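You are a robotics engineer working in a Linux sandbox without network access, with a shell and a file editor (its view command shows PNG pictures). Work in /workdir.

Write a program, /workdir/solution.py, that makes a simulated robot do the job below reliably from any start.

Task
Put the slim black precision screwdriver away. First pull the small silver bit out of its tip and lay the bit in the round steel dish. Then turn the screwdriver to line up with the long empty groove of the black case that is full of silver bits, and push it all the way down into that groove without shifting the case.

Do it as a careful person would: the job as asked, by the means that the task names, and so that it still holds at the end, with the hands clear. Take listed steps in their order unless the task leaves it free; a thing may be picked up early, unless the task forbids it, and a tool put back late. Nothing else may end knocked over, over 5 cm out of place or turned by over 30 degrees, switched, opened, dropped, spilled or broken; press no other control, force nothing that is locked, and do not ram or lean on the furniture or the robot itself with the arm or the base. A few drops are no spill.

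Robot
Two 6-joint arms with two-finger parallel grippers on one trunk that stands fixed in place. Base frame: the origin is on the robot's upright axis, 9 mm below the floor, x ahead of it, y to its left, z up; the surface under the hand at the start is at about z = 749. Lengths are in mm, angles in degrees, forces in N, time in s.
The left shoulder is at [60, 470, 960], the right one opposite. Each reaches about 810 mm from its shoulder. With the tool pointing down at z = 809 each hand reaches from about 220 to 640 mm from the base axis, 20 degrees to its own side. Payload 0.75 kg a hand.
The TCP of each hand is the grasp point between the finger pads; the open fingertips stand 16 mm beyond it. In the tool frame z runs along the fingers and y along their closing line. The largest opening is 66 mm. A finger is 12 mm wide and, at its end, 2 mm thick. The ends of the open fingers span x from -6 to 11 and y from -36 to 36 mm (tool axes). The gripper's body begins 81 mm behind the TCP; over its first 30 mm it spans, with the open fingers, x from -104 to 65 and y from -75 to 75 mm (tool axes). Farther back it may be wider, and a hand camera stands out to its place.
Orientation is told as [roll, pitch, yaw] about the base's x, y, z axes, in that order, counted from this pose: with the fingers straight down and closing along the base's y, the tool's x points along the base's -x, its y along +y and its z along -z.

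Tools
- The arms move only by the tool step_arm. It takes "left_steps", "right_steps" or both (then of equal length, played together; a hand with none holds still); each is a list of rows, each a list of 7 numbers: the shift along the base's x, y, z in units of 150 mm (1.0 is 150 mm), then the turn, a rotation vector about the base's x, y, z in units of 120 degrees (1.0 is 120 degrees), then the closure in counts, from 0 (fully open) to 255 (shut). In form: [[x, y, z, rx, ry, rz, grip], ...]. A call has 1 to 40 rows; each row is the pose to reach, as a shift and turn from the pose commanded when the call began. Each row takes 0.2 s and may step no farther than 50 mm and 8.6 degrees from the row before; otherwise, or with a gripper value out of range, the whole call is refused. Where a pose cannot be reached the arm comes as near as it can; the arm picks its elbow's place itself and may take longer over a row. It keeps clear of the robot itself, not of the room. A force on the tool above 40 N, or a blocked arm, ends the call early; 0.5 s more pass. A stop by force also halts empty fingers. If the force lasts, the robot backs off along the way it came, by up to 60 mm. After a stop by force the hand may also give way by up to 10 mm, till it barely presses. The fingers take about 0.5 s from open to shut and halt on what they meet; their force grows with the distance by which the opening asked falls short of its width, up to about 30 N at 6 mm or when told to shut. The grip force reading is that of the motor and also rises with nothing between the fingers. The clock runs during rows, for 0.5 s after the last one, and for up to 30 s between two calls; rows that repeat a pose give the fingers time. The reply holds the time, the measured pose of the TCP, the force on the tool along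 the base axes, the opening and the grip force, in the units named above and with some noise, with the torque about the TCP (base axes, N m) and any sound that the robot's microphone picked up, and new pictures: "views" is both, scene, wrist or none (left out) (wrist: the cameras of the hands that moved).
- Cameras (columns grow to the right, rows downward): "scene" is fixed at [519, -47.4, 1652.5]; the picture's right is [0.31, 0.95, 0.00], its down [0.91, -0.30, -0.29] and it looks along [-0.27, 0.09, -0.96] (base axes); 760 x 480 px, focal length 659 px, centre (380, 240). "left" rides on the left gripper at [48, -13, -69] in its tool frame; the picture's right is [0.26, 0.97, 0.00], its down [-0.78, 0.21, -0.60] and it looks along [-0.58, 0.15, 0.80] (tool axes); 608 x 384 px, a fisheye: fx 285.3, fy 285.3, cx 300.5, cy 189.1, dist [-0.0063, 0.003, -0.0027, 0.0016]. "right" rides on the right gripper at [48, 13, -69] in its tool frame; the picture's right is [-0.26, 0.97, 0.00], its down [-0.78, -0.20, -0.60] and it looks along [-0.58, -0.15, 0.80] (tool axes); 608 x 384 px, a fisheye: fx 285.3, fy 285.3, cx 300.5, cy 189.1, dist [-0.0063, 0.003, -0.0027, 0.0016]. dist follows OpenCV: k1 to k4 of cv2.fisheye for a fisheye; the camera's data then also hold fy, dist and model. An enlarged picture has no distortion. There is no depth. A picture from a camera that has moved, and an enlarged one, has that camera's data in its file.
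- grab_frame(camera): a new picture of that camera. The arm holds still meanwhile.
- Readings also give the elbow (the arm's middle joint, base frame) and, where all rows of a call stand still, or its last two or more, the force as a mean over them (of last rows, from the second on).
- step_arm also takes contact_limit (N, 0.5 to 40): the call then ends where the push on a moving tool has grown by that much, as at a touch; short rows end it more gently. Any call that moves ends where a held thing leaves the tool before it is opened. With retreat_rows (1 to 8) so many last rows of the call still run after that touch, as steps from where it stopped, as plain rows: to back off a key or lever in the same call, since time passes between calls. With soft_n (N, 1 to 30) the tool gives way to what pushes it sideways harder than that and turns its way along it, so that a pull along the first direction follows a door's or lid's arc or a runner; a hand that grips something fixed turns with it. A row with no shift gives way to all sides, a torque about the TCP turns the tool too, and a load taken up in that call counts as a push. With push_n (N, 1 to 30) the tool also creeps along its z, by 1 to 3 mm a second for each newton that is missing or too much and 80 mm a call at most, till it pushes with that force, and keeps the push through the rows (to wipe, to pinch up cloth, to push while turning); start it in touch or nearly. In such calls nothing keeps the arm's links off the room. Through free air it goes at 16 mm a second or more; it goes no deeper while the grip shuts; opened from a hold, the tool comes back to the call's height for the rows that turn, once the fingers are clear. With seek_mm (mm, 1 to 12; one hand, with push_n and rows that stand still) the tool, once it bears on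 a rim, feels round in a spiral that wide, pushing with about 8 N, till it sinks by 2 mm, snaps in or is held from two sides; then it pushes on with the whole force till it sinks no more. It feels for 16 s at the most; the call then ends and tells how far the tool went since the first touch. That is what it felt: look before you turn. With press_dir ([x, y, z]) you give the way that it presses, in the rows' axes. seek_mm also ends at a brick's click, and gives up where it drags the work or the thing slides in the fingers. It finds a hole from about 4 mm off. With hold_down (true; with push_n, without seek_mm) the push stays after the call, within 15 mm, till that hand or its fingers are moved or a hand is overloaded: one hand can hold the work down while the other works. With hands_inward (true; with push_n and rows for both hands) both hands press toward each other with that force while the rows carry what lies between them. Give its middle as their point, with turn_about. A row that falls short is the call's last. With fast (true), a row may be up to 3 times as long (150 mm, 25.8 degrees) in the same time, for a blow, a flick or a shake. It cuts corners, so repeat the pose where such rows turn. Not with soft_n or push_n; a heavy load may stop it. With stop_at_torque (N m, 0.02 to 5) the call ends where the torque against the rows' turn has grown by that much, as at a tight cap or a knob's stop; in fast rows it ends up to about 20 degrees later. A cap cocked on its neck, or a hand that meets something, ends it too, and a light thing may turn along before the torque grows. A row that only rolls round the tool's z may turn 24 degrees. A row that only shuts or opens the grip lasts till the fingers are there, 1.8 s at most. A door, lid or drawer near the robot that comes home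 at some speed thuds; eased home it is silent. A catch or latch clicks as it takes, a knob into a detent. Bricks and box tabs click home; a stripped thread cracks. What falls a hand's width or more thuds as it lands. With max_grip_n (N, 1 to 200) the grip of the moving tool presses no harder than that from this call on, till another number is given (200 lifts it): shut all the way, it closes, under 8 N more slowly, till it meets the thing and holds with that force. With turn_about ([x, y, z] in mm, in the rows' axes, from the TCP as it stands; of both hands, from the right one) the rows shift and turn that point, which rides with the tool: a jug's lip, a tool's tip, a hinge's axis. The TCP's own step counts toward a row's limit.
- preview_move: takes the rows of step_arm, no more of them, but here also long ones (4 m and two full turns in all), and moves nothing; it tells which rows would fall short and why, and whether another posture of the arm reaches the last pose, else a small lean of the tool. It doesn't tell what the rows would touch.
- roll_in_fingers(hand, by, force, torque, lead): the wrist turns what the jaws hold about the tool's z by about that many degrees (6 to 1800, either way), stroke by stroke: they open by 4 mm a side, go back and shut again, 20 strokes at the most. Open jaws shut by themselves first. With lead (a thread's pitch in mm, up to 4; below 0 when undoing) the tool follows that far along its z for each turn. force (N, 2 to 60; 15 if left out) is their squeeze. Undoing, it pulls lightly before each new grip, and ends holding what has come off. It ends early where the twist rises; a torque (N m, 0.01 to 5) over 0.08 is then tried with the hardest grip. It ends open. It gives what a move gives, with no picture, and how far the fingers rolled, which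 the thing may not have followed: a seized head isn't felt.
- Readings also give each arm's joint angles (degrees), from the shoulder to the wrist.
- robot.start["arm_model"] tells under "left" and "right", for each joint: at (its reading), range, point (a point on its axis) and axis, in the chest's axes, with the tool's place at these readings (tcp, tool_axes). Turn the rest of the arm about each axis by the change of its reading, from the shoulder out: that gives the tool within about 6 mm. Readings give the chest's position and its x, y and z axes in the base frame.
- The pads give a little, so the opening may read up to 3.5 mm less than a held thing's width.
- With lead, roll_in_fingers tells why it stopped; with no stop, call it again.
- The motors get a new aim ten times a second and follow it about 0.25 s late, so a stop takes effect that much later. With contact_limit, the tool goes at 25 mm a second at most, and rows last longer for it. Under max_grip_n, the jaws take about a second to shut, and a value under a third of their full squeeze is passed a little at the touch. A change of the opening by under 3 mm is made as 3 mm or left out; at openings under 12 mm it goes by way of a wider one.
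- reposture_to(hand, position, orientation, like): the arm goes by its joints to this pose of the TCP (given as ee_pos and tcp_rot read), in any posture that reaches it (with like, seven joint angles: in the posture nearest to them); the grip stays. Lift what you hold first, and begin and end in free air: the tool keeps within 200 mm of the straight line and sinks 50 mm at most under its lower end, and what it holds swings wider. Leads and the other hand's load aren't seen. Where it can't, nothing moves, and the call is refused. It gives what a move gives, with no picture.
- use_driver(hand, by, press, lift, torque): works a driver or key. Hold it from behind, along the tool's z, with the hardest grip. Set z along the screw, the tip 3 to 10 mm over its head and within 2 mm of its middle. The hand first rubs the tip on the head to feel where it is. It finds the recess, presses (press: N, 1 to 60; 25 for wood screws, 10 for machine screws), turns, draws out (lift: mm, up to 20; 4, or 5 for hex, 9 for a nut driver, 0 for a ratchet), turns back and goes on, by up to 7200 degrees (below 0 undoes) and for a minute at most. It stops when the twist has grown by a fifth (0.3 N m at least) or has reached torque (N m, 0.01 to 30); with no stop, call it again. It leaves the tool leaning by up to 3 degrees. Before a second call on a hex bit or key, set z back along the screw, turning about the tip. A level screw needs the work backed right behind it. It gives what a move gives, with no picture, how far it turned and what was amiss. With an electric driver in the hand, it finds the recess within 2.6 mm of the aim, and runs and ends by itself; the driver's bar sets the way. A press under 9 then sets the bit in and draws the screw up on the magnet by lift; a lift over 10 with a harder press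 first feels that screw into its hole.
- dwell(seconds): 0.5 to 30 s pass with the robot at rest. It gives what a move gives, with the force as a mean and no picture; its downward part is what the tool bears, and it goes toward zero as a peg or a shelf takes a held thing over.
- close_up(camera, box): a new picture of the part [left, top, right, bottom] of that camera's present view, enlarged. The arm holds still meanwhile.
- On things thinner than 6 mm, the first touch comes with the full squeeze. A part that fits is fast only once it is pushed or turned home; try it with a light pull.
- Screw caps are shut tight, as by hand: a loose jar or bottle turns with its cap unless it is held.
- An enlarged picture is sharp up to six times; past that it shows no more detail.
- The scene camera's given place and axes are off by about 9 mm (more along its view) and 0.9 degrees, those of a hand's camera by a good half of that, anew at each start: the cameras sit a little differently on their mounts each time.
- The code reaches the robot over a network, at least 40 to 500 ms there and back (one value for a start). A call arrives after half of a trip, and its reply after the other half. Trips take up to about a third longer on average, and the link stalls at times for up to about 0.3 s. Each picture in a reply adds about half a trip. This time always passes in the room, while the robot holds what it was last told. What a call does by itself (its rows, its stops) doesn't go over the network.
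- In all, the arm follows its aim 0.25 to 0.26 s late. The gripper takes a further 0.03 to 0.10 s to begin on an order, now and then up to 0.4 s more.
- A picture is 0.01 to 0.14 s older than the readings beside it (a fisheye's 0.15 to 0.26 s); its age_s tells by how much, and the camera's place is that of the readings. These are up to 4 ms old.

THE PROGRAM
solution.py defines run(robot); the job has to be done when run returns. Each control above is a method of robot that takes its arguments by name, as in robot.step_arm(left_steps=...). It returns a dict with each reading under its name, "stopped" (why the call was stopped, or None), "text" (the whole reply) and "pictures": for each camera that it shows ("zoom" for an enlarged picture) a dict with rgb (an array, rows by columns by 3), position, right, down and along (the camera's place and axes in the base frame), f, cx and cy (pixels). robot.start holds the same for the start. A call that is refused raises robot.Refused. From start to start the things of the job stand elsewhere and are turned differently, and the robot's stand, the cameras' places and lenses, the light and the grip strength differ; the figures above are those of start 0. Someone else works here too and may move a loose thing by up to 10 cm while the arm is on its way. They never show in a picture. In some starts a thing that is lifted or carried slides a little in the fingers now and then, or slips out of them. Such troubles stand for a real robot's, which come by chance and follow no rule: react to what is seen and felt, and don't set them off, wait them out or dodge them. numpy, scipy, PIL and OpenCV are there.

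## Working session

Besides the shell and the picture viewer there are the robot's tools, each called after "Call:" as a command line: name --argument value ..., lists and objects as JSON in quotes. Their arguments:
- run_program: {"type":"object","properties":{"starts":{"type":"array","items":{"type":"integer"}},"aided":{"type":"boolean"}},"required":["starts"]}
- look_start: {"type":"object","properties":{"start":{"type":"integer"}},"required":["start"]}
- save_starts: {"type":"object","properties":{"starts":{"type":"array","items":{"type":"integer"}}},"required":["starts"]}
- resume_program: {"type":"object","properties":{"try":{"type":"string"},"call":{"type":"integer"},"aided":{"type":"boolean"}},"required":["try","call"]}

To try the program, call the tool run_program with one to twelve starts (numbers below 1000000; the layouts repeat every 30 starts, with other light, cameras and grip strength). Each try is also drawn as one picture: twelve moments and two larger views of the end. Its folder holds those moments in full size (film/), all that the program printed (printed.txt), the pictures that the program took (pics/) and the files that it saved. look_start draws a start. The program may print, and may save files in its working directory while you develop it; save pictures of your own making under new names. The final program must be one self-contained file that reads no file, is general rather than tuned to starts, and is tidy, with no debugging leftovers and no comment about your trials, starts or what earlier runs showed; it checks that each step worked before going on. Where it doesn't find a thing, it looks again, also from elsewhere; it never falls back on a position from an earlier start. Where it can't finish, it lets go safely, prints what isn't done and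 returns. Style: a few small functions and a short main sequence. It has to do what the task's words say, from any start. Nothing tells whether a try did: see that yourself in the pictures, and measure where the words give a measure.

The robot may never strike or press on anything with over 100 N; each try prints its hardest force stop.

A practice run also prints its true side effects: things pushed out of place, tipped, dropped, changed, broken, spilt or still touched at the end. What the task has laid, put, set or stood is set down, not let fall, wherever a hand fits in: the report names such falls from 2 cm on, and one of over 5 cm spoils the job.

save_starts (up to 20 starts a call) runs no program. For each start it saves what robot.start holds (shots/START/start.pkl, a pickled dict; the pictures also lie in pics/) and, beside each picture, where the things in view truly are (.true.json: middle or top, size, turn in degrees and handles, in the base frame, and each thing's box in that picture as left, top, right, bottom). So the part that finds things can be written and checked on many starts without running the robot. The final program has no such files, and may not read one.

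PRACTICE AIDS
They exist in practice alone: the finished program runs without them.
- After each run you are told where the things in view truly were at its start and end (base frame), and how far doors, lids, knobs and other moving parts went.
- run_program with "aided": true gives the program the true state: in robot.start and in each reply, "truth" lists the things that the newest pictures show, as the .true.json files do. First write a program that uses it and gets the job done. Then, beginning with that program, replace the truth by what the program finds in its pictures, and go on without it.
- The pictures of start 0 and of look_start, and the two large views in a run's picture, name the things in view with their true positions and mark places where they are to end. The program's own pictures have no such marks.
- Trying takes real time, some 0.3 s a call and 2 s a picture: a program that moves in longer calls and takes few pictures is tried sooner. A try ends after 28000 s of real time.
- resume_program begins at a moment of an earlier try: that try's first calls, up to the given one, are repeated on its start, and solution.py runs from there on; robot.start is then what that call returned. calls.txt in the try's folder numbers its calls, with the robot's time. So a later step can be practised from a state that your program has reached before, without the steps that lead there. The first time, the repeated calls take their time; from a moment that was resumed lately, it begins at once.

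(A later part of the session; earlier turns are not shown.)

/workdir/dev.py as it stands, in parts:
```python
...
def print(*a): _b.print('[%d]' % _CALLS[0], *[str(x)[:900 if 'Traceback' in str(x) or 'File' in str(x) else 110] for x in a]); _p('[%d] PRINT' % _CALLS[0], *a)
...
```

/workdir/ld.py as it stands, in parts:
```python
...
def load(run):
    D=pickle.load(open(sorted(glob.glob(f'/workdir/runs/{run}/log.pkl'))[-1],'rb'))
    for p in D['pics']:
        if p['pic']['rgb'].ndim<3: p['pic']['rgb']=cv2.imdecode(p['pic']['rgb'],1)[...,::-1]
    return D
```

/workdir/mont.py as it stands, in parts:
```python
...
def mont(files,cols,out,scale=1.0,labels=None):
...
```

Call:
run_program --starts '[113,114,115,116,117,118,119,120,121,122]'

```text
start 113: the program ran to its end; ended at 258 s after 187 calls; force stops 0; side effects: none; picture: runs/040_start113/film.png
truly, at the start (base frame, mm): precision screwdriver middle [460.0, 119.0, 741.0], turned 10.0 degrees; steel parts dish middle [461.0, 325.0, 749.0], turned 162.0 degrees; bit case groove top [379.0, -34.0, 742.0], turned 170.0 degrees; pointed bit middle [408.0, 8.0, 756.0], turned 170.0 degrees; pointed bit middle [422.0, 6.0, 756.0], turned 170.0 degrees; pointed bit middle [437.0, 3.0, 756.0], turned 170.0 degrees; flat-tip bit middle [420.0, -5.0, 756.0], turned 170.0 degrees; pointed bit middle [451.0, 0.0, 756.0], turned 170.0 degrees; checker test button middle [588.0, 240.0, 762.0], slid to -0.0 (shut 0.0, open 2.0); thin hex bit middle [404.0, -13.0, 756.0], turned 170.0 degrees; flat-tip bit middle [435.0, -8.0, 756.0], turned 170.0 degrees; thin hex bit middle [419.0, -16.0, 756.0], turned 170.0 degrees; nut socket bit middle [391.0, -88.0, 756.0], turned 170.0 degrees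; pointed bit middle [465.0, -2.0, 756.0], turned 170.0 degrees; flat-tip bit middle [449.0, -10.0, 756.0], turned 170.0 degrees; thick hex bit middle [402.0, -24.0, 756.0], turned 170.0 degrees
truly, at the end (base frame, mm): precision screwdriver middle [379.0, -34.0, 748.0], turned 80.0 degrees; steel parts dish middle [461.0, 325.0, 749.0], turned 162.0 degrees; bit case groove top [379.0, -34.0, 742.0], turned 170.0 degrees; cross-head bit middle [461.0, 321.0, 750.0], turned -175.0 degrees; motor driver board middle [531.0, 486.0, 740.0], turned 5.0 degrees; soldering iron stand middle [568.0, 580.0, 758.0], turned 5.0 degrees; brass tip cleaner middle [494.0, 744.0, 748.0], turned -175.0 degrees; solder reel middle [528.0, 683.0, 746.0], turned 25.0 degrees; soldering iron middle [600.0, 583.0, 770.0], turned 8.0 degrees
truly, parts that move: checker test button slides from 0 (shut) to 2 (open) mm: -0 at the start, -0 to -0 on the way, -0 at the end; charger start button slides from 0 (shut) to 2 (open) mm: -0 at the start, -0 to -0 on the way, -0 at the end

start 114: the program ran to its end; ended at 472 s after 330 calls; force stops 0; side effects: none; picture: runs/040_start114/film.png
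truly, at the start (base frame, mm): precision screwdriver middle [442.0, 73.0, 750.0], turned 6.0 degrees; steel parts dish middle [296.0, 285.0, 759.0], turned 133.0 degrees; bit case groove top [349.0, -74.0, 751.0], turned 166.0 degrees; nut socket bit middle [357.0, -129.0, 765.0], turned 166.0 degrees; bit case middle [384.0, -83.0, 754.0], turned 166.0 degrees; kitchen scale tare button middle [549.0, -206.0, 763.0], slid to -0.0 (shut 0.0, open 2.0); kitchen scale middle [635.0, -150.0, 753.0], turned -89.0 degrees; spare chassis middle [582.0, 39.0, 753.0], turned 1.0 degrees; checker test button middle [578.0, 184.0, 772.0], slid to -0.0 (shut 0.0, open 2.0)
truly, at the end (base frame, mm): precision screwdriver middle [348.0, -75.0, 757.0], turned 165.0 degrees; steel parts dish middle [296.0, 285.0, 759.0], turned 133.0 degrees; bit case groove top [350.0, -73.0, 751.0], turned 165.0 degrees; cross-head bit middle [292.0, 284.0, 760.0], turned -12.0 degrees; motor driver board middle [540.0, 434.0, 750.0], turned 1.0 degrees; solder reel middle [552.0, 630.0, 756.0], turned 21.0 degrees; soldering iron stand middle [584.0, 524.0, 768.0], turned 1.0 degrees; pliers middle [616.0, -518.0, 752.0], turned 101.0 degrees; soldering iron middle [616.0, 524.0, 779.0], turned 4.0 degrees; nut socket bit middle [357.0, -129.0, 765.0], turned 166.0 degrees; nut socket bit middle [371.0, -132.0, 765.0], turned 166.0 degrees; nut socket bit middle [385.0, -136.0, 765.0], turned 166.0 degrees; nut socket bit middle [399.0, -140.0, 765.0], turned 166.0 degrees; nut socket bit middle [413.0, -143.0, 765.0], turned 166.0 degrees
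truly, parts that move: kitchen scale tare button slides from 0 (shut) to 2 (open) mm: -0 at the start, -0 to -0 on the way, -0 at the end; checker test button slides from 0 (shut) to 2 (open) mm: -0 at the start, -0 to -0 on the way, -0 at the end; charger start button slides from 0 (shut) to 2 (open) mm: -0 at the start, -0 to -0 on the way, -0 at the end; black clamp screw turns from 0 (shut) to 771 (open) degrees: 0 at the start, 0 to 0 on the way, 0 at the end; silver clamp screw turns from 0 (shut) to 771 (open) degrees: 0 at the start, 0 to 0 on the way, 0 at the end; dial turns from 0 (shut) to 355 (open) degrees: 0 at the start, 0 to 0 on the way, 0 at the end
pull_bit: the left arm was stopped: stopped in row 4 (left hand): the held thing left the tool; the commanded pose is now the measured one
pull_bit: the screwdriver is no longer where the right hand saw it
pull_bit: the screwdriver is no longer where the right hand saw it
stow_driver: the right arm was stopped: stopped in row 5 (right hand): the held thing left the tool; the commanded pose is now the measured one
stow_driver: the right arm was stopped: stopped in row 4 (right hand): the held thing left the tool; the commanded pose is now the measured one

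start 115: the program ran to its end; ended at 207 s after 144 calls; force stops 0; side effects: none; picture: runs/040_start115/film.png
truly, at the start (base frame, mm): precision screwdriver middle [504.0, -41.0, 754.0], turned 0.0 degrees; steel parts dish middle [372.0, 215.0, 763.0], turned -76.0 degrees; bit case groove top [397.0, -177.0, 755.0], turned 159.0 degrees; nut socket bit middle [439.0, -248.0, 769.0], turned 160.0 degrees; nut socket bit middle [453.0, -253.0, 769.0], turned 160.0 degrees; nut socket bit middle [426.0, -243.0, 769.0], turned 160.0 degrees; nut socket bit middle [412.0, -238.0, 769.0], turned 160.0 degrees; nut socket bit middle [399.0, -233.0, 769.0], turned 160.0 degrees; thick hex bit middle [443.0, -238.0, 769.0], turned 160.0 degrees; thick hex bit middle [457.0, -243.0, 769.0], turned 160.0 degrees; thick hex bit middle [430.0, -233.0, 769.0], turned 160.0 degrees; thick hex bit middle [416.0, -228.0, 769.0], turned 160.0 degrees; thin hex bit middle [447.0, -228.0, 769.0], turned 160.0 degrees; thin hex bit middle [461.0, -233.0, 769.0], turned 160.0 degrees; thin hex bit middle [433.0, -223.0, 769.0], turned 160.0 degrees; thick hex bit middle [402.0, -223.0, 769.0], turned 160.0 degrees
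truly, at the end (base frame, mm): precision screwdriver middle [398.0, -177.0, 761.0], turned 69.0 degrees; steel parts dish middle [371.0, 215.0, 763.0], turned -76.0 degrees; bit case groove top [397.0, -177.0, 755.0], turned 159.0 degrees; nut socket bit middle [399.0, -233.0, 769.0], turned 160.0 degrees; nut socket bit middle [412.0, -238.0, 769.0], turned 160.0 degrees; nut socket bit middle [426.0, -243.0, 769.0], turned 160.0 degrees; nut socket bit middle [439.0, -248.0, 769.0], turned 160.0 degrees; cross-head bit middle [372.0, 210.0, 764.0], turned -7.0 degrees; nut socket bit middle [453.0, -253.0, 769.0], turned 160.0 degrees; thick hex bit middle [416.0, -228.0, 769.0], turned 160.0 degrees; thick hex bit middle [430.0, -233.0, 769.0], turned 160.0 degrees; thick hex bit middle [443.0, -238.0, 769.0], turned 160.0 degrees; thin hex bit middle [406.0, -212.0, 769.0], turned 160.0 degrees; thin hex bit middle [420.0, -217.0, 769.0], turned 160.0 degrees; thick hex bit middle [457.0, -243.0, 769.0], turned 160.0 degrees; thin hex bit middle [433.0, -223.0, 769.0], turned 160.0 degrees

start 116: the program ran to its end; ended at 259 s after 184 calls; force stops 0; side effects: none; picture: runs/040_start116/film.png
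truly, at the start (base frame, mm): precision screwdriver middle [478.0, 96.0, 749.0], turned 11.0 degrees; steel parts dish middle [393.0, 336.0, 757.0], turned 156.0 degrees; bit case groove top [400.0, -59.0, 750.0], turned 171.0 degrees; nut socket bit middle [413.0, -113.0, 764.0], turned 171.0 degrees; thick hex bit middle [414.0, -102.0, 764.0], turned 171.0 degrees; thin hex bit middle [416.0, -91.0, 764.0], turned 171.0 degrees; nut socket bit middle [427.0, -115.0, 764.0], turned 171.0 degrees; flat-tip bit middle [418.0, -81.0, 764.0], turned 171.0 degrees; nut socket bit middle [421.0, -59.0, 764.0], turned 171.0 degrees; pointed bit middle [420.0, -70.0, 764.0], turned 171.0 degrees; thick hex bit middle [429.0, -105.0, 764.0], turned 171.0 degrees; thin hex bit middle [430.0, -94.0, 764.0], turned 171.0 degrees; flat-tip bit middle [432.0, -83.0, 764.0], turned 171.0 degrees; nut socket bit middle [436.0, -61.0, 764.0], turned 171.0 degrees; nut socket bit middle [441.0, -118.0, 764.0], turned 171.0 degrees; thick hex bit middle [423.0, -48.0, 764.0], turned 171.0 degrees
truly, at the end (base frame, mm): precision screwdriver middle [400.0, -57.0, 756.0], turned 83.0 degrees; steel parts dish middle [393.0, 336.0, 757.0], turned 156.0 degrees; bit case groove top [400.0, -58.0, 750.0], turned 171.0 degrees; cross-head bit middle [394.0, 334.0, 758.0], turned 10.0 degrees; motor driver board middle [542.0, 464.0, 749.0], turned 6.0 degrees; solder reel middle [536.0, 660.0, 755.0], turned 26.0 degrees; soldering iron stand middle [578.0, 559.0, 766.0], turned 6.0 degrees; soldering iron middle [609.0, 562.0, 778.0], turned 10.0 degrees
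truly, parts that move: checker test button slides from 0 (shut) to 2 (open) mm: -0 at the start, -0 to -0 on the way, -0 at the end; charger start button slides from 0 (shut) to 2 (open) mm: -0 at the start, -0 to -0 on the way, -0 at the end

start 117: the program ran to its end; ended at 284 s after 203 calls; force stops 0; side effects: none; picture: runs/040_start117/film.png
truly, at the start (base frame, mm): precision screwdriver middle [539.0, 15.0, 750.0], turned 1.0 degrees; steel parts dish middle [531.0, 288.0, 759.0], turned -127.0 degrees; bit case groove top [437.0, -124.0, 751.0], turned 162.0 degrees; nut socket bit middle [440.0, -180.0, 765.0], turned 162.0 degrees; nut socket bit middle [454.0, -185.0, 765.0], turned 162.0 degrees; thick hex bit middle [444.0, -170.0, 765.0], turned 162.0 degrees; thin hex bit middle [447.0, -159.0, 765.0], turned 162.0 degrees; thick hex bit middle [458.0, -174.0, 765.0], turned 162.0 degrees; nut socket bit middle [468.0, -189.0, 765.0], turned 162.0 degrees; flat-tip bit middle [451.0, -149.0, 765.0], turned 162.0 degrees; thin hex bit middle [461.0, -164.0, 765.0], turned 162.0 degrees; pointed bit middle [454.0, -139.0, 765.0], turned 162.0 degrees; thick hex bit middle [471.0, -179.0, 765.0], turned 162.0 degrees; nut socket bit middle [458.0, -128.0, 765.0], turned 162.0 degrees; flat-tip bit middle [464.0, -154.0, 765.0], turned 162.0 degrees; nut socket bit middle [482.0, -194.0, 765.0], turned 162.0 degrees
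truly, at the end (base frame, mm): precision screwdriver middle [436.0, -125.0, 757.0], turned 71.0 degrees; steel parts dish middle [530.0, 288.0, 759.0], turned -126.0 degrees; bit case groove top [437.0, -124.0, 751.0], turned 162.0 degrees; cross-head bit middle [528.0, 288.0, 760.0], turned -174.0 degrees; nut socket bit middle [468.0, -189.0, 765.0], turned 162.0 degrees; nut socket bit middle [482.0, -194.0, 765.0], turned 162.0 degrees; nut socket bit middle [495.0, -199.0, 765.0], turned 162.0 degrees; thick hex bit middle [457.0, -174.0, 765.0], turned 162.0 degrees; thick hex bit middle [471.0, -179.0, 765.0], turned 162.0 degrees; thick hex bit middle [485.0, -184.0, 765.0], turned 162.0 degrees; thin hex bit middle [447.0, -159.0, 765.0], turned 162.0 degrees
truly, parts that move: charger start button slides from 0 (shut) to 2 (open) mm: -0 at the start, -0 to -0 on the way, -0 at the end; checker test button slides from 0 (shut) to 2 (open) mm: -0 at the start, -0 to -0 on the way, -0 at the end; kitchen scale tare button slides from 0 (shut) to 2 (open) mm: -0 at the start, -0 to -0 on the way, -0 at the end
stow_driver: the right arm was stopped: stopped in row 6 (right hand): the held thing left the tool; the commanded pose is now the measured one

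start 118: the program ran to its end; ended at 253 s after 182 calls; force stops 0; side effects: none; picture: runs/040_start118/film.png
truly, at the start (base frame, mm): precision screwdriver middle [526.0, 90.0, 740.0], turned 6.0 degrees; steel parts dish middle [382.0, 365.0, 748.0], turned -175.0 degrees; bit case groove top [436.0, -58.0, 741.0], turned 166.0 degrees; nut socket bit middle [443.0, -113.0, 755.0], turned 166.0 degrees; nut socket bit middle [457.0, -117.0, 755.0], turned 166.0 degrees; nut socket bit middle [472.0, -120.0, 755.0], turned 166.0 degrees; thick hex bit middle [446.0, -103.0, 755.0], turned 166.0 degrees; nut socket bit middle [486.0, -124.0, 755.0], turned 166.0 degrees; thick hex bit middle [460.0, -106.0, 755.0], turned 166.0 degrees; thick hex bit middle [474.0, -109.0, 755.0], turned 166.0 degrees; thin hex bit middle [449.0, -92.0, 755.0], turned 166.0 degrees; nut socket bit middle [500.0, -127.0, 755.0], turned 166.0 degrees; thin hex bit middle [463.0, -95.0, 755.0], turned 166.0 degrees; thick hex bit middle [488.0, -113.0, 755.0], turned 166.0 degrees; thin hex bit middle [477.0, -99.0, 755.0], turned 166.0 degrees; flat-tip bit middle [451.0, -81.0, 755.0], turned 166.0 degrees
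truly, at the end (base frame, mm): precision screwdriver middle [436.0, -59.0, 747.0], turned 75.0 degrees; steel parts dish middle [382.0, 365.0, 748.0], turned -175.0 degrees; bit case groove top [436.0, -58.0, 741.0], turned 166.0 degrees; cross-head bit middle [382.0, 360.0, 749.0], turned -170.0 degrees; motor driver board middle [621.0, 451.0, 739.0], turned 1.0 degrees; brass tip cleaner middle [601.0, 711.0, 747.0], turned 1.0 degrees
truly, parts that move: checker test button slides from 0 (shut) to 2 (open) mm: -0 at the start, -0 to -0 on the way, -0 at the end; charger start button slides from 0 (shut) to 2 (open) mm: -0 at the start, -0 to -0 on the way, -0 at the end; kitchen scale tare button slides from 0 (shut) to 2 (open) mm: -0 at the start, -0 to -0 on the way, -0 at the end

start 119: the program ran to its end; ended at 227 s after 173 calls; force stops 0; side effects: none; picture: runs/040_start119/film.png
truly, at the start (base frame, mm): precision screwdriver middle [457.0, 27.0, 749.0], turned 1.0 degrees; steel parts dish middle [442.0, 161.0, 758.0], turned -22.0 degrees; bit case groove top [355.0, -112.0, 750.0], turned 162.0 degrees; nut socket bit middle [372.0, -173.0, 764.0], turned 162.0 degrees; nut socket bit middle [386.0, -177.0, 764.0], turned 162.0 degrees; nut socket bit middle [359.0, -168.0, 764.0], turned 162.0 degrees; nut socket bit middle [400.0, -182.0, 764.0], turned 162.0 degrees; nut socket bit middle [414.0, -186.0, 764.0], turned 162.0 degrees; thick hex bit middle [376.0, -162.0, 764.0], turned 162.0 degrees; thick hex bit middle [390.0, -167.0, 764.0], turned 162.0 degrees; thick hex bit middle [362.0, -158.0, 764.0], turned 162.0 degrees; thick hex bit middle [403.0, -171.0, 764.0], turned 162.0 degrees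; thin hex bit middle [379.0, -152.0, 764.0], turned 162.0 degrees; thin hex bit middle [393.0, -157.0, 764.0], turned 162.0 degrees; thin hex bit middle [366.0, -147.0, 764.0], turned 162.0 degrees; thick hex bit middle [417.0, -176.0, 764.0], turned 162.0 degrees
truly, at the end (base frame, mm): precision screwdriver middle [356.0, -113.0, 757.0], turned -18.0 degrees; steel parts dish middle [442.0, 161.0, 758.0], turned -22.0 degrees; bit case groove top [355.0, -112.0, 750.0], turned 162.0 degrees; nut socket bit middle [359.0, -168.0, 764.0], turned 162.0 degrees; nut socket bit middle [372.0, -172.0, 764.0], turned 162.0 degrees; nut socket bit middle [386.0, -177.0, 764.0], turned 162.0 degrees; nut socket bit middle [400.0, -182.0, 764.0], turned 162.0 degrees; brass tip cleaner middle [580.0, 641.0, 755.0], turned 177.0 degrees; nut socket bit middle [414.0, -186.0, 764.0], turned 162.0 degrees; motor driver board middle [579.0, 381.0, 748.0], turned -3.0 degrees; pliers middle [590.0, -574.0, 751.0], turned 97.0 degrees; thick hex bit middle [376.0, -162.0, 764.0], turned 162.0 degrees; thick hex bit middle [390.0, -167.0, 764.0], turned 162.0 degrees; thick hex bit middle [403.0, -171.0, 764.0], turned 162.0 degrees; thick hex bit middle [417.0, -176.0, 764.0], turned 162.0 degrees; solder reel middle [605.0, 576.0, 753.0], turned 17.0 degrees
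truly, parts that move: checker test button slides from 0 (shut) to 2 (open) mm: -0 at the start, -0 to -0 on the way, -0 at the end; charger start button slides from 0 (shut) to 2 (open) mm: -0 at the start, -0 to -0 on the way, -0 at the end

start 120: the program ran to its end; ended at 249 s after 182 calls; force stops 0; side effects: none; picture: runs/040_start120/film.png
truly, at the start (base frame, mm): precision screwdriver middle [449.0, 29.0, 755.0], turned 7.0 degrees; steel parts dish middle [446.0, 133.0, 764.0], turned 165.0 degrees; bit case groove top [362.0, -120.0, 756.0], turned 168.0 degrees; nut socket bit middle [371.0, -175.0, 770.0], turned 168.0 degrees; nut socket bit middle [386.0, -178.0, 770.0], turned 168.0 degrees; nut socket bit middle [400.0, -181.0, 770.0], turned 168.0 degrees; nut socket bit middle [414.0, -184.0, 770.0], turned 168.0 degrees; nut socket bit middle [428.0, -187.0, 770.0], turned 168.0 degrees; nut socket bit middle [383.0, -122.0, 770.0], turned 168.0 degrees; nut socket bit middle [426.0, -131.0, 770.0], turned 168.0 degrees; bit case middle [397.0, -128.0, 759.0], turned 168.0 degrees; kitchen scale tare button middle [567.0, -245.0, 768.0], slid to -0.0 (shut 0.0, open 2.0); kitchen scale middle [650.0, -186.0, 758.0], turned -87.0 degrees; spare chassis middle [590.0, 1.0, 758.0], turned 3.0 degrees; checker test button middle [581.0, 146.0, 777.0], slid to -0.0 (shut 0.0, open 2.0)
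truly, at the end (base frame, mm): precision screwdriver middle [363.0, -118.0, 762.0], turned 78.0 degrees; steel parts dish middle [446.0, 133.0, 764.0], turned 165.0 degrees; bit case groove top [362.0, -120.0, 756.0], turned 168.0 degrees; motor driver board middle [534.0, 394.0, 755.0], turned 3.0 degrees; soldering iron stand middle [575.0, 486.0, 772.0], turned 3.0 degrees; nut socket bit middle [372.0, -175.0, 770.0], turned 168.0 degrees; nut socket bit middle [386.0, -178.0, 770.0], turned 168.0 degrees; nut socket bit middle [400.0, -181.0, 770.0], turned 168.0 degrees; nut socket bit middle [414.0, -184.0, 770.0], turned 168.0 degrees; nut socket bit middle [428.0, -187.0, 770.0], turned 168.0 degrees; thick hex bit middle [374.0, -164.0, 770.0], turned 168.0 degrees; thick hex bit middle [388.0, -167.0, 770.0], turned 168.0 degrees; thick hex bit middle [402.0, -170.0, 770.0], turned 168.0 degrees; thick hex bit middle [416.0, -173.0, 770.0], turned 168.0 degrees; thick hex bit middle [431.0, -177.0, 770.0], turned 168.0 degrees; thin hex bit middle [376.0, -153.0, 770.0], turned 168.0 degrees
truly, parts that move: kitchen scale tare button slides from 0 (shut) to 2 (open) mm: -0 at the start, -0 to -0 on the way, -0 at the end; checker test button slides from 0 (shut) to 2 (open) mm: -0 at the start, -0 to -0 on the way, -0 at the end; charger start button slides from 0 (shut) to 2 (open) mm: -0 at the start, -0 to -0 on the way, -0 at the end; black clamp screw turns from 0 (shut) to 771 (open) degrees: 0 at the start, 0 to 0 on the way, 0 at the end

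start 121: the program ran to its end; ended at 211 s after 161 calls; force stops 0; side effects: none; picture: runs/040_start121/film.png
truly, at the start (base frame, mm): precision screwdriver middle [478.0, 7.0, 744.0], turned 3.0 degrees; steel parts dish middle [342.0, 250.0, 752.0], turned 93.0 degrees; bit case groove top [380.0, -135.0, 744.0], turned 163.0 degrees; kitchen scale tare button middle [574.0, -276.0, 756.0], slid to -0.0 (shut 0.0, open 2.0); nut socket bit middle [440.0, -208.0, 758.0], turned 163.0 degrees; nut socket bit middle [427.0, -204.0, 758.0], turned 163.0 degrees; thick hex bit middle [444.0, -197.0, 758.0], turned 163.0 degrees; nut socket bit middle [413.0, -199.0, 758.0], turned 163.0 degrees; thick hex bit middle [430.0, -193.0, 758.0], turned 163.0 degrees; thin hex bit middle [447.0, -187.0, 758.0], turned 163.0 degrees; nut socket bit middle [399.0, -195.0, 758.0], turned 163.0 degrees; thick hex bit middle [416.0, -189.0, 758.0], turned 163.0 degrees; thin hex bit middle [433.0, -183.0, 758.0], turned 163.0 degrees; flat-tip bit middle [450.0, -177.0, 758.0], turned 163.0 degrees; thin hex bit middle [419.0, -179.0, 758.0], turned 163.0 degrees; nut socket bit middle [385.0, -191.0, 758.0], turned 163.0 degrees
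truly, at the end (base frame, mm): precision screwdriver middle [378.0, -136.0, 751.0], turned 163.0 degrees; steel parts dish middle [342.0, 250.0, 752.0], turned 93.0 degrees; bit case groove top [380.0, -135.0, 744.0], turned 163.0 degrees; cross-head bit middle [343.0, 246.0, 753.0], turned 172.0 degrees; nut socket bit middle [385.0, -191.0, 758.0], turned 163.0 degrees; nut socket bit middle [399.0, -195.0, 758.0], turned 163.0 degrees; nut socket bit middle [413.0, -200.0, 758.0], turned 163.0 degrees; nut socket bit middle [427.0, -204.0, 758.0], turned 163.0 degrees; nut socket bit middle [441.0, -208.0, 758.0], turned 163.0 degrees; thick hex bit middle [388.0, -181.0, 758.0], turned 163.0 degrees; thick hex bit middle [402.0, -185.0, 758.0], turned 163.0 degrees; thick hex bit middle [416.0, -189.0, 758.0], turned 163.0 degrees; thick hex bit middle [430.0, -193.0, 758.0], turned 163.0 degrees; thick hex bit middle [444.0, -197.0, 758.0], turned 163.0 degrees; thin hex bit middle [391.0, -170.0, 758.0], turned 163.0 degrees; thin hex bit middle [405.0, -174.0, 758.0], turned 163.0 degrees
truly, parts that move: kitchen scale tare button slides from 0 (shut) to 2 (open) mm: -0 at the start, -0 to -0 on the way, -0 at the end; charger start button slides from 0 (shut) to 2 (open) mm: -0 at the start, -0 to -0 on the way, -0 at the end
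pull_bit: the right arm was stopped: stopped in row 4 (right hand): the held thing left the tool; the commanded pose is now the measured one

start 122: the program ran to its end; ended at 264 s after 181 calls; force stops 0; side effects: none; picture: runs/040_start122/film.png
truly, at the start (base frame, mm): precision screwdriver middle [467.0, 92.0, 748.0], turned 10.0 degrees; steel parts dish middle [420.0, 387.0, 757.0], turned 12.0 degrees; bit case groove top [386.0, -60.0, 749.0], turned 170.0 degrees; nut socket bit middle [397.0, -115.0, 763.0], turned 170.0 degrees; thick hex bit middle [399.0, -104.0, 763.0], turned 170.0 degrees; nut socket bit middle [411.0, -118.0, 763.0], turned 170.0 degrees; thin hex bit middle [401.0, -94.0, 763.0], turned 170.0 degrees; thick hex bit middle [413.0, -107.0, 763.0], turned 170.0 degrees; nut socket bit middle [426.0, -120.0, 763.0], turned 170.0 degrees; nut socket bit middle [407.0, -61.0, 763.0], turned 170.0 degrees; nut socket bit middle [421.0, -64.0, 763.0], turned 170.0 degrees; nut socket bit middle [440.0, -123.0, 763.0], turned 170.0 degrees; nut socket bit middle [435.0, -67.0, 763.0], turned 170.0 degrees; nut socket bit middle [454.0, -125.0, 763.0], turned 170.0 degrees; nut socket bit middle [450.0, -69.0, 763.0], turned 170.0 degrees; bit case middle [421.0, -67.0, 752.0], turned 170.0 degrees
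truly, at the end (base frame, mm): precision screwdriver middle [385.0, -60.0, 756.0], turned 170.0 degrees; steel parts dish middle [420.0, 387.0, 757.0], turned 12.0 degrees; bit case groove top [386.0, -60.0, 749.0], turned 170.0 degrees; cross-head bit middle [421.0, 386.0, 758.0], turned 18.0 degrees; motor driver board middle [537.0, 460.0, 747.0], turned 5.0 degrees; soldering iron stand middle [575.0, 553.0, 766.0], turned 5.0 degrees; solder reel middle [535.0, 656.0, 753.0], turned 25.0 degrees; soldering iron middle [606.0, 556.0, 777.0], turned 8.0 degrees
truly, parts that move: checker test button slides from 0 (shut) to 2 (open) mm: -0 at the start, -0 to -0 on the way, -0 at the end; charger start button slides from 0 (shut) to 2 (open) mm: -0 at the start, -0 to -0 on the way, -0 at the end
```

```bash
cd /workdir && ls runs/040_start119/film; python3 - <<'P'
import cv2,glob
for f in sorted(glob.glob('/workdir/runs/040_start119/film/*.png'))[-4:]: print(f,cv2.imread(f).shape)
P
cat runs/040_start119/pics/000_scene.json | head -c 600; grep -n "close_up" runs/040_start119/calls.txt | grep left | tail -4
```

```text
00_0s.png
01_14s.png
02_26s.png
03_41s.png
04_58s.png
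05_76s.png
06_92s.png
07_112s.png
08_135s.png
09_168s.png
10_198s.png
11_227s.png
/workdir/runs/040_start119/film/08_135s.png (400, 640, 3)
/workdir/runs/040_start119/film/09_168s.png (400, 640, 3)
/workdir/runs/040_start119/film/10_198s.png (400, 640, 3)
/workdir/runs/040_start119/film/11_227s.png (400, 640, 3)
{"position": [561.4, -35.3, 1629.1], "right": [0.2708, 0.9626, 0.0], "down": [0.9065, -0.255, -0.3366], "along": [-0.324, 0.0911, -0.9416], "f": 659.4, "cx": 380.0, "cy": 240.0, "age_s": 0.122}
```

```bash
cd /workdir && head -12 runs/040_start119/calls.txt | cut -c1-150; ls runs/040_start119/pics | grep png | tr '\n' ' '; cat runs/040_start119/pics/$(ls runs/040_start119/pics | grep json | tail -1)
```

```text
1 3.0 s step_arm
2 5.6 s step_arm
3 7.8 s step_arm
4 7.8 s close_up
5 9.9 s step_arm
6 12.1 s step_arm
7 12.1 s close_up
8 14.2 s step_arm
9 14.3 s grab_frame
10 15.1 s close_up
11 18.8 s step_arm
12 20.0 s step_arm
000_left.png 000_right.png 000_scene.png 005_zoom.png 009_zoom.png 011_scene.png 012_zoom.png 016_right.png 017_zoom.png 019_scene.png 020_zoom.png 021_scene.png 022_zoom.png 023_scene.png 024_zoom.png 025_zoom.png 026_scene.png 031_left.png 032_zoom.png 036_zoom.png 040_zoom.png 071_right.png 072_zoom.png 077_zoom.png 086_zoom.png 100_zoom.png 106_zoom.png 115_zoom.png 117_zoom.png 120_zoom.png 123_zoom.png 126_left.png 127_zoom.png 130_zoom.png 143_zoom.png 144_zoom.png 150_zoom.png 152_right.png 153_zoom.png 154_zoom.png 163_zoom.png 167_zoom.png 172_zoom.png 173_zoom.png 182_right.png 183_zoom.png 185_zoom.png 189_zoom.png {"position": [317.9, -86.4, 867.6], "right": [0.5322, 0.8466, -0.0063], "down": [0.6715, -0.4176, 0.6121], "along": [0.5156, -0.3299, -0.7908], "f": 356.1, "cx": 308.6, "cy": 354.4, "age_s": 0.202}
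```

```bash
cd /workdir && cat > chk.py <<'P'
# python3 chk.py RUN s s s : the left hand's last view of the dish and the right hand's last wide view of the case
import sys,glob,json,cv2,numpy as np
from mont import mont
ims=[];lab=[]
for s in sys.argv[2:]:
    fs=sorted(glob.glob(f'runs/{sys.argv[1]}_start{s}/pics/*.png'))
    i=max(k for k,f in enumerate(fs) if 'left' in f); p0=np.array(json.load(open(fs[i][:-3]+'json'))['position'])
    while 'zoom' in fs[i+1] and np.linalg.norm(np.array(json.load(open(fs[i+1][:-3]+'json'))['position'])-p0)<70: i+=1
    j=max(k for k,f in enumerate(fs) if 'right' in f)+1
    for f in (fs[i],fs[j]):
        im=cv2.imread(f); k=300/max(im.shape[:2]); ims.append(cv2.resize(im,None,fx=k,fy=k,interpolation=cv2.INTER_AREA)); lab.append(s)
mont(ims,4,'v/a.png',1,lab)
P
cat mont.py; python3 chk.py 040 119 120 114 117
```

```text
import sys,cv2,numpy as np
def mont(files,cols,out,scale=1.0,labels=None):
    ims=[cv2.imread(f) if isinstance(f,str) else f for f in files]
    h=max(i.shape[0] for i in ims); w=max(i.shape[1] for i in ims)
    rows=(len(ims)+cols-1)//cols
    M=np.zeros((rows*h,cols*w,3),np.uint8)
    for k,i in enumerate(ims):
        i=i.copy()
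        lab=labels[k] if labels else (files[k][-28:] if isinstance(files[k],str) else str(k))
        cv2.putText(i,lab,(4,18),0,0.55,(0,255,0),1)
        M[k//cols*h:k//cols*h+i.shape[0],k%cols*w:k%cols*w+i.shape[1]]=i
    if scale!=1: M=cv2.resize(M,None,fx=scale,fy=scale,interpolation=cv2.INTER_AREA)
    cv2.imwrite(out,M)
if __name__=='__main__':
    mont(sys.argv[4:],int(sys.argv[2]),sys.argv[1],float(sys.argv[3]))
```

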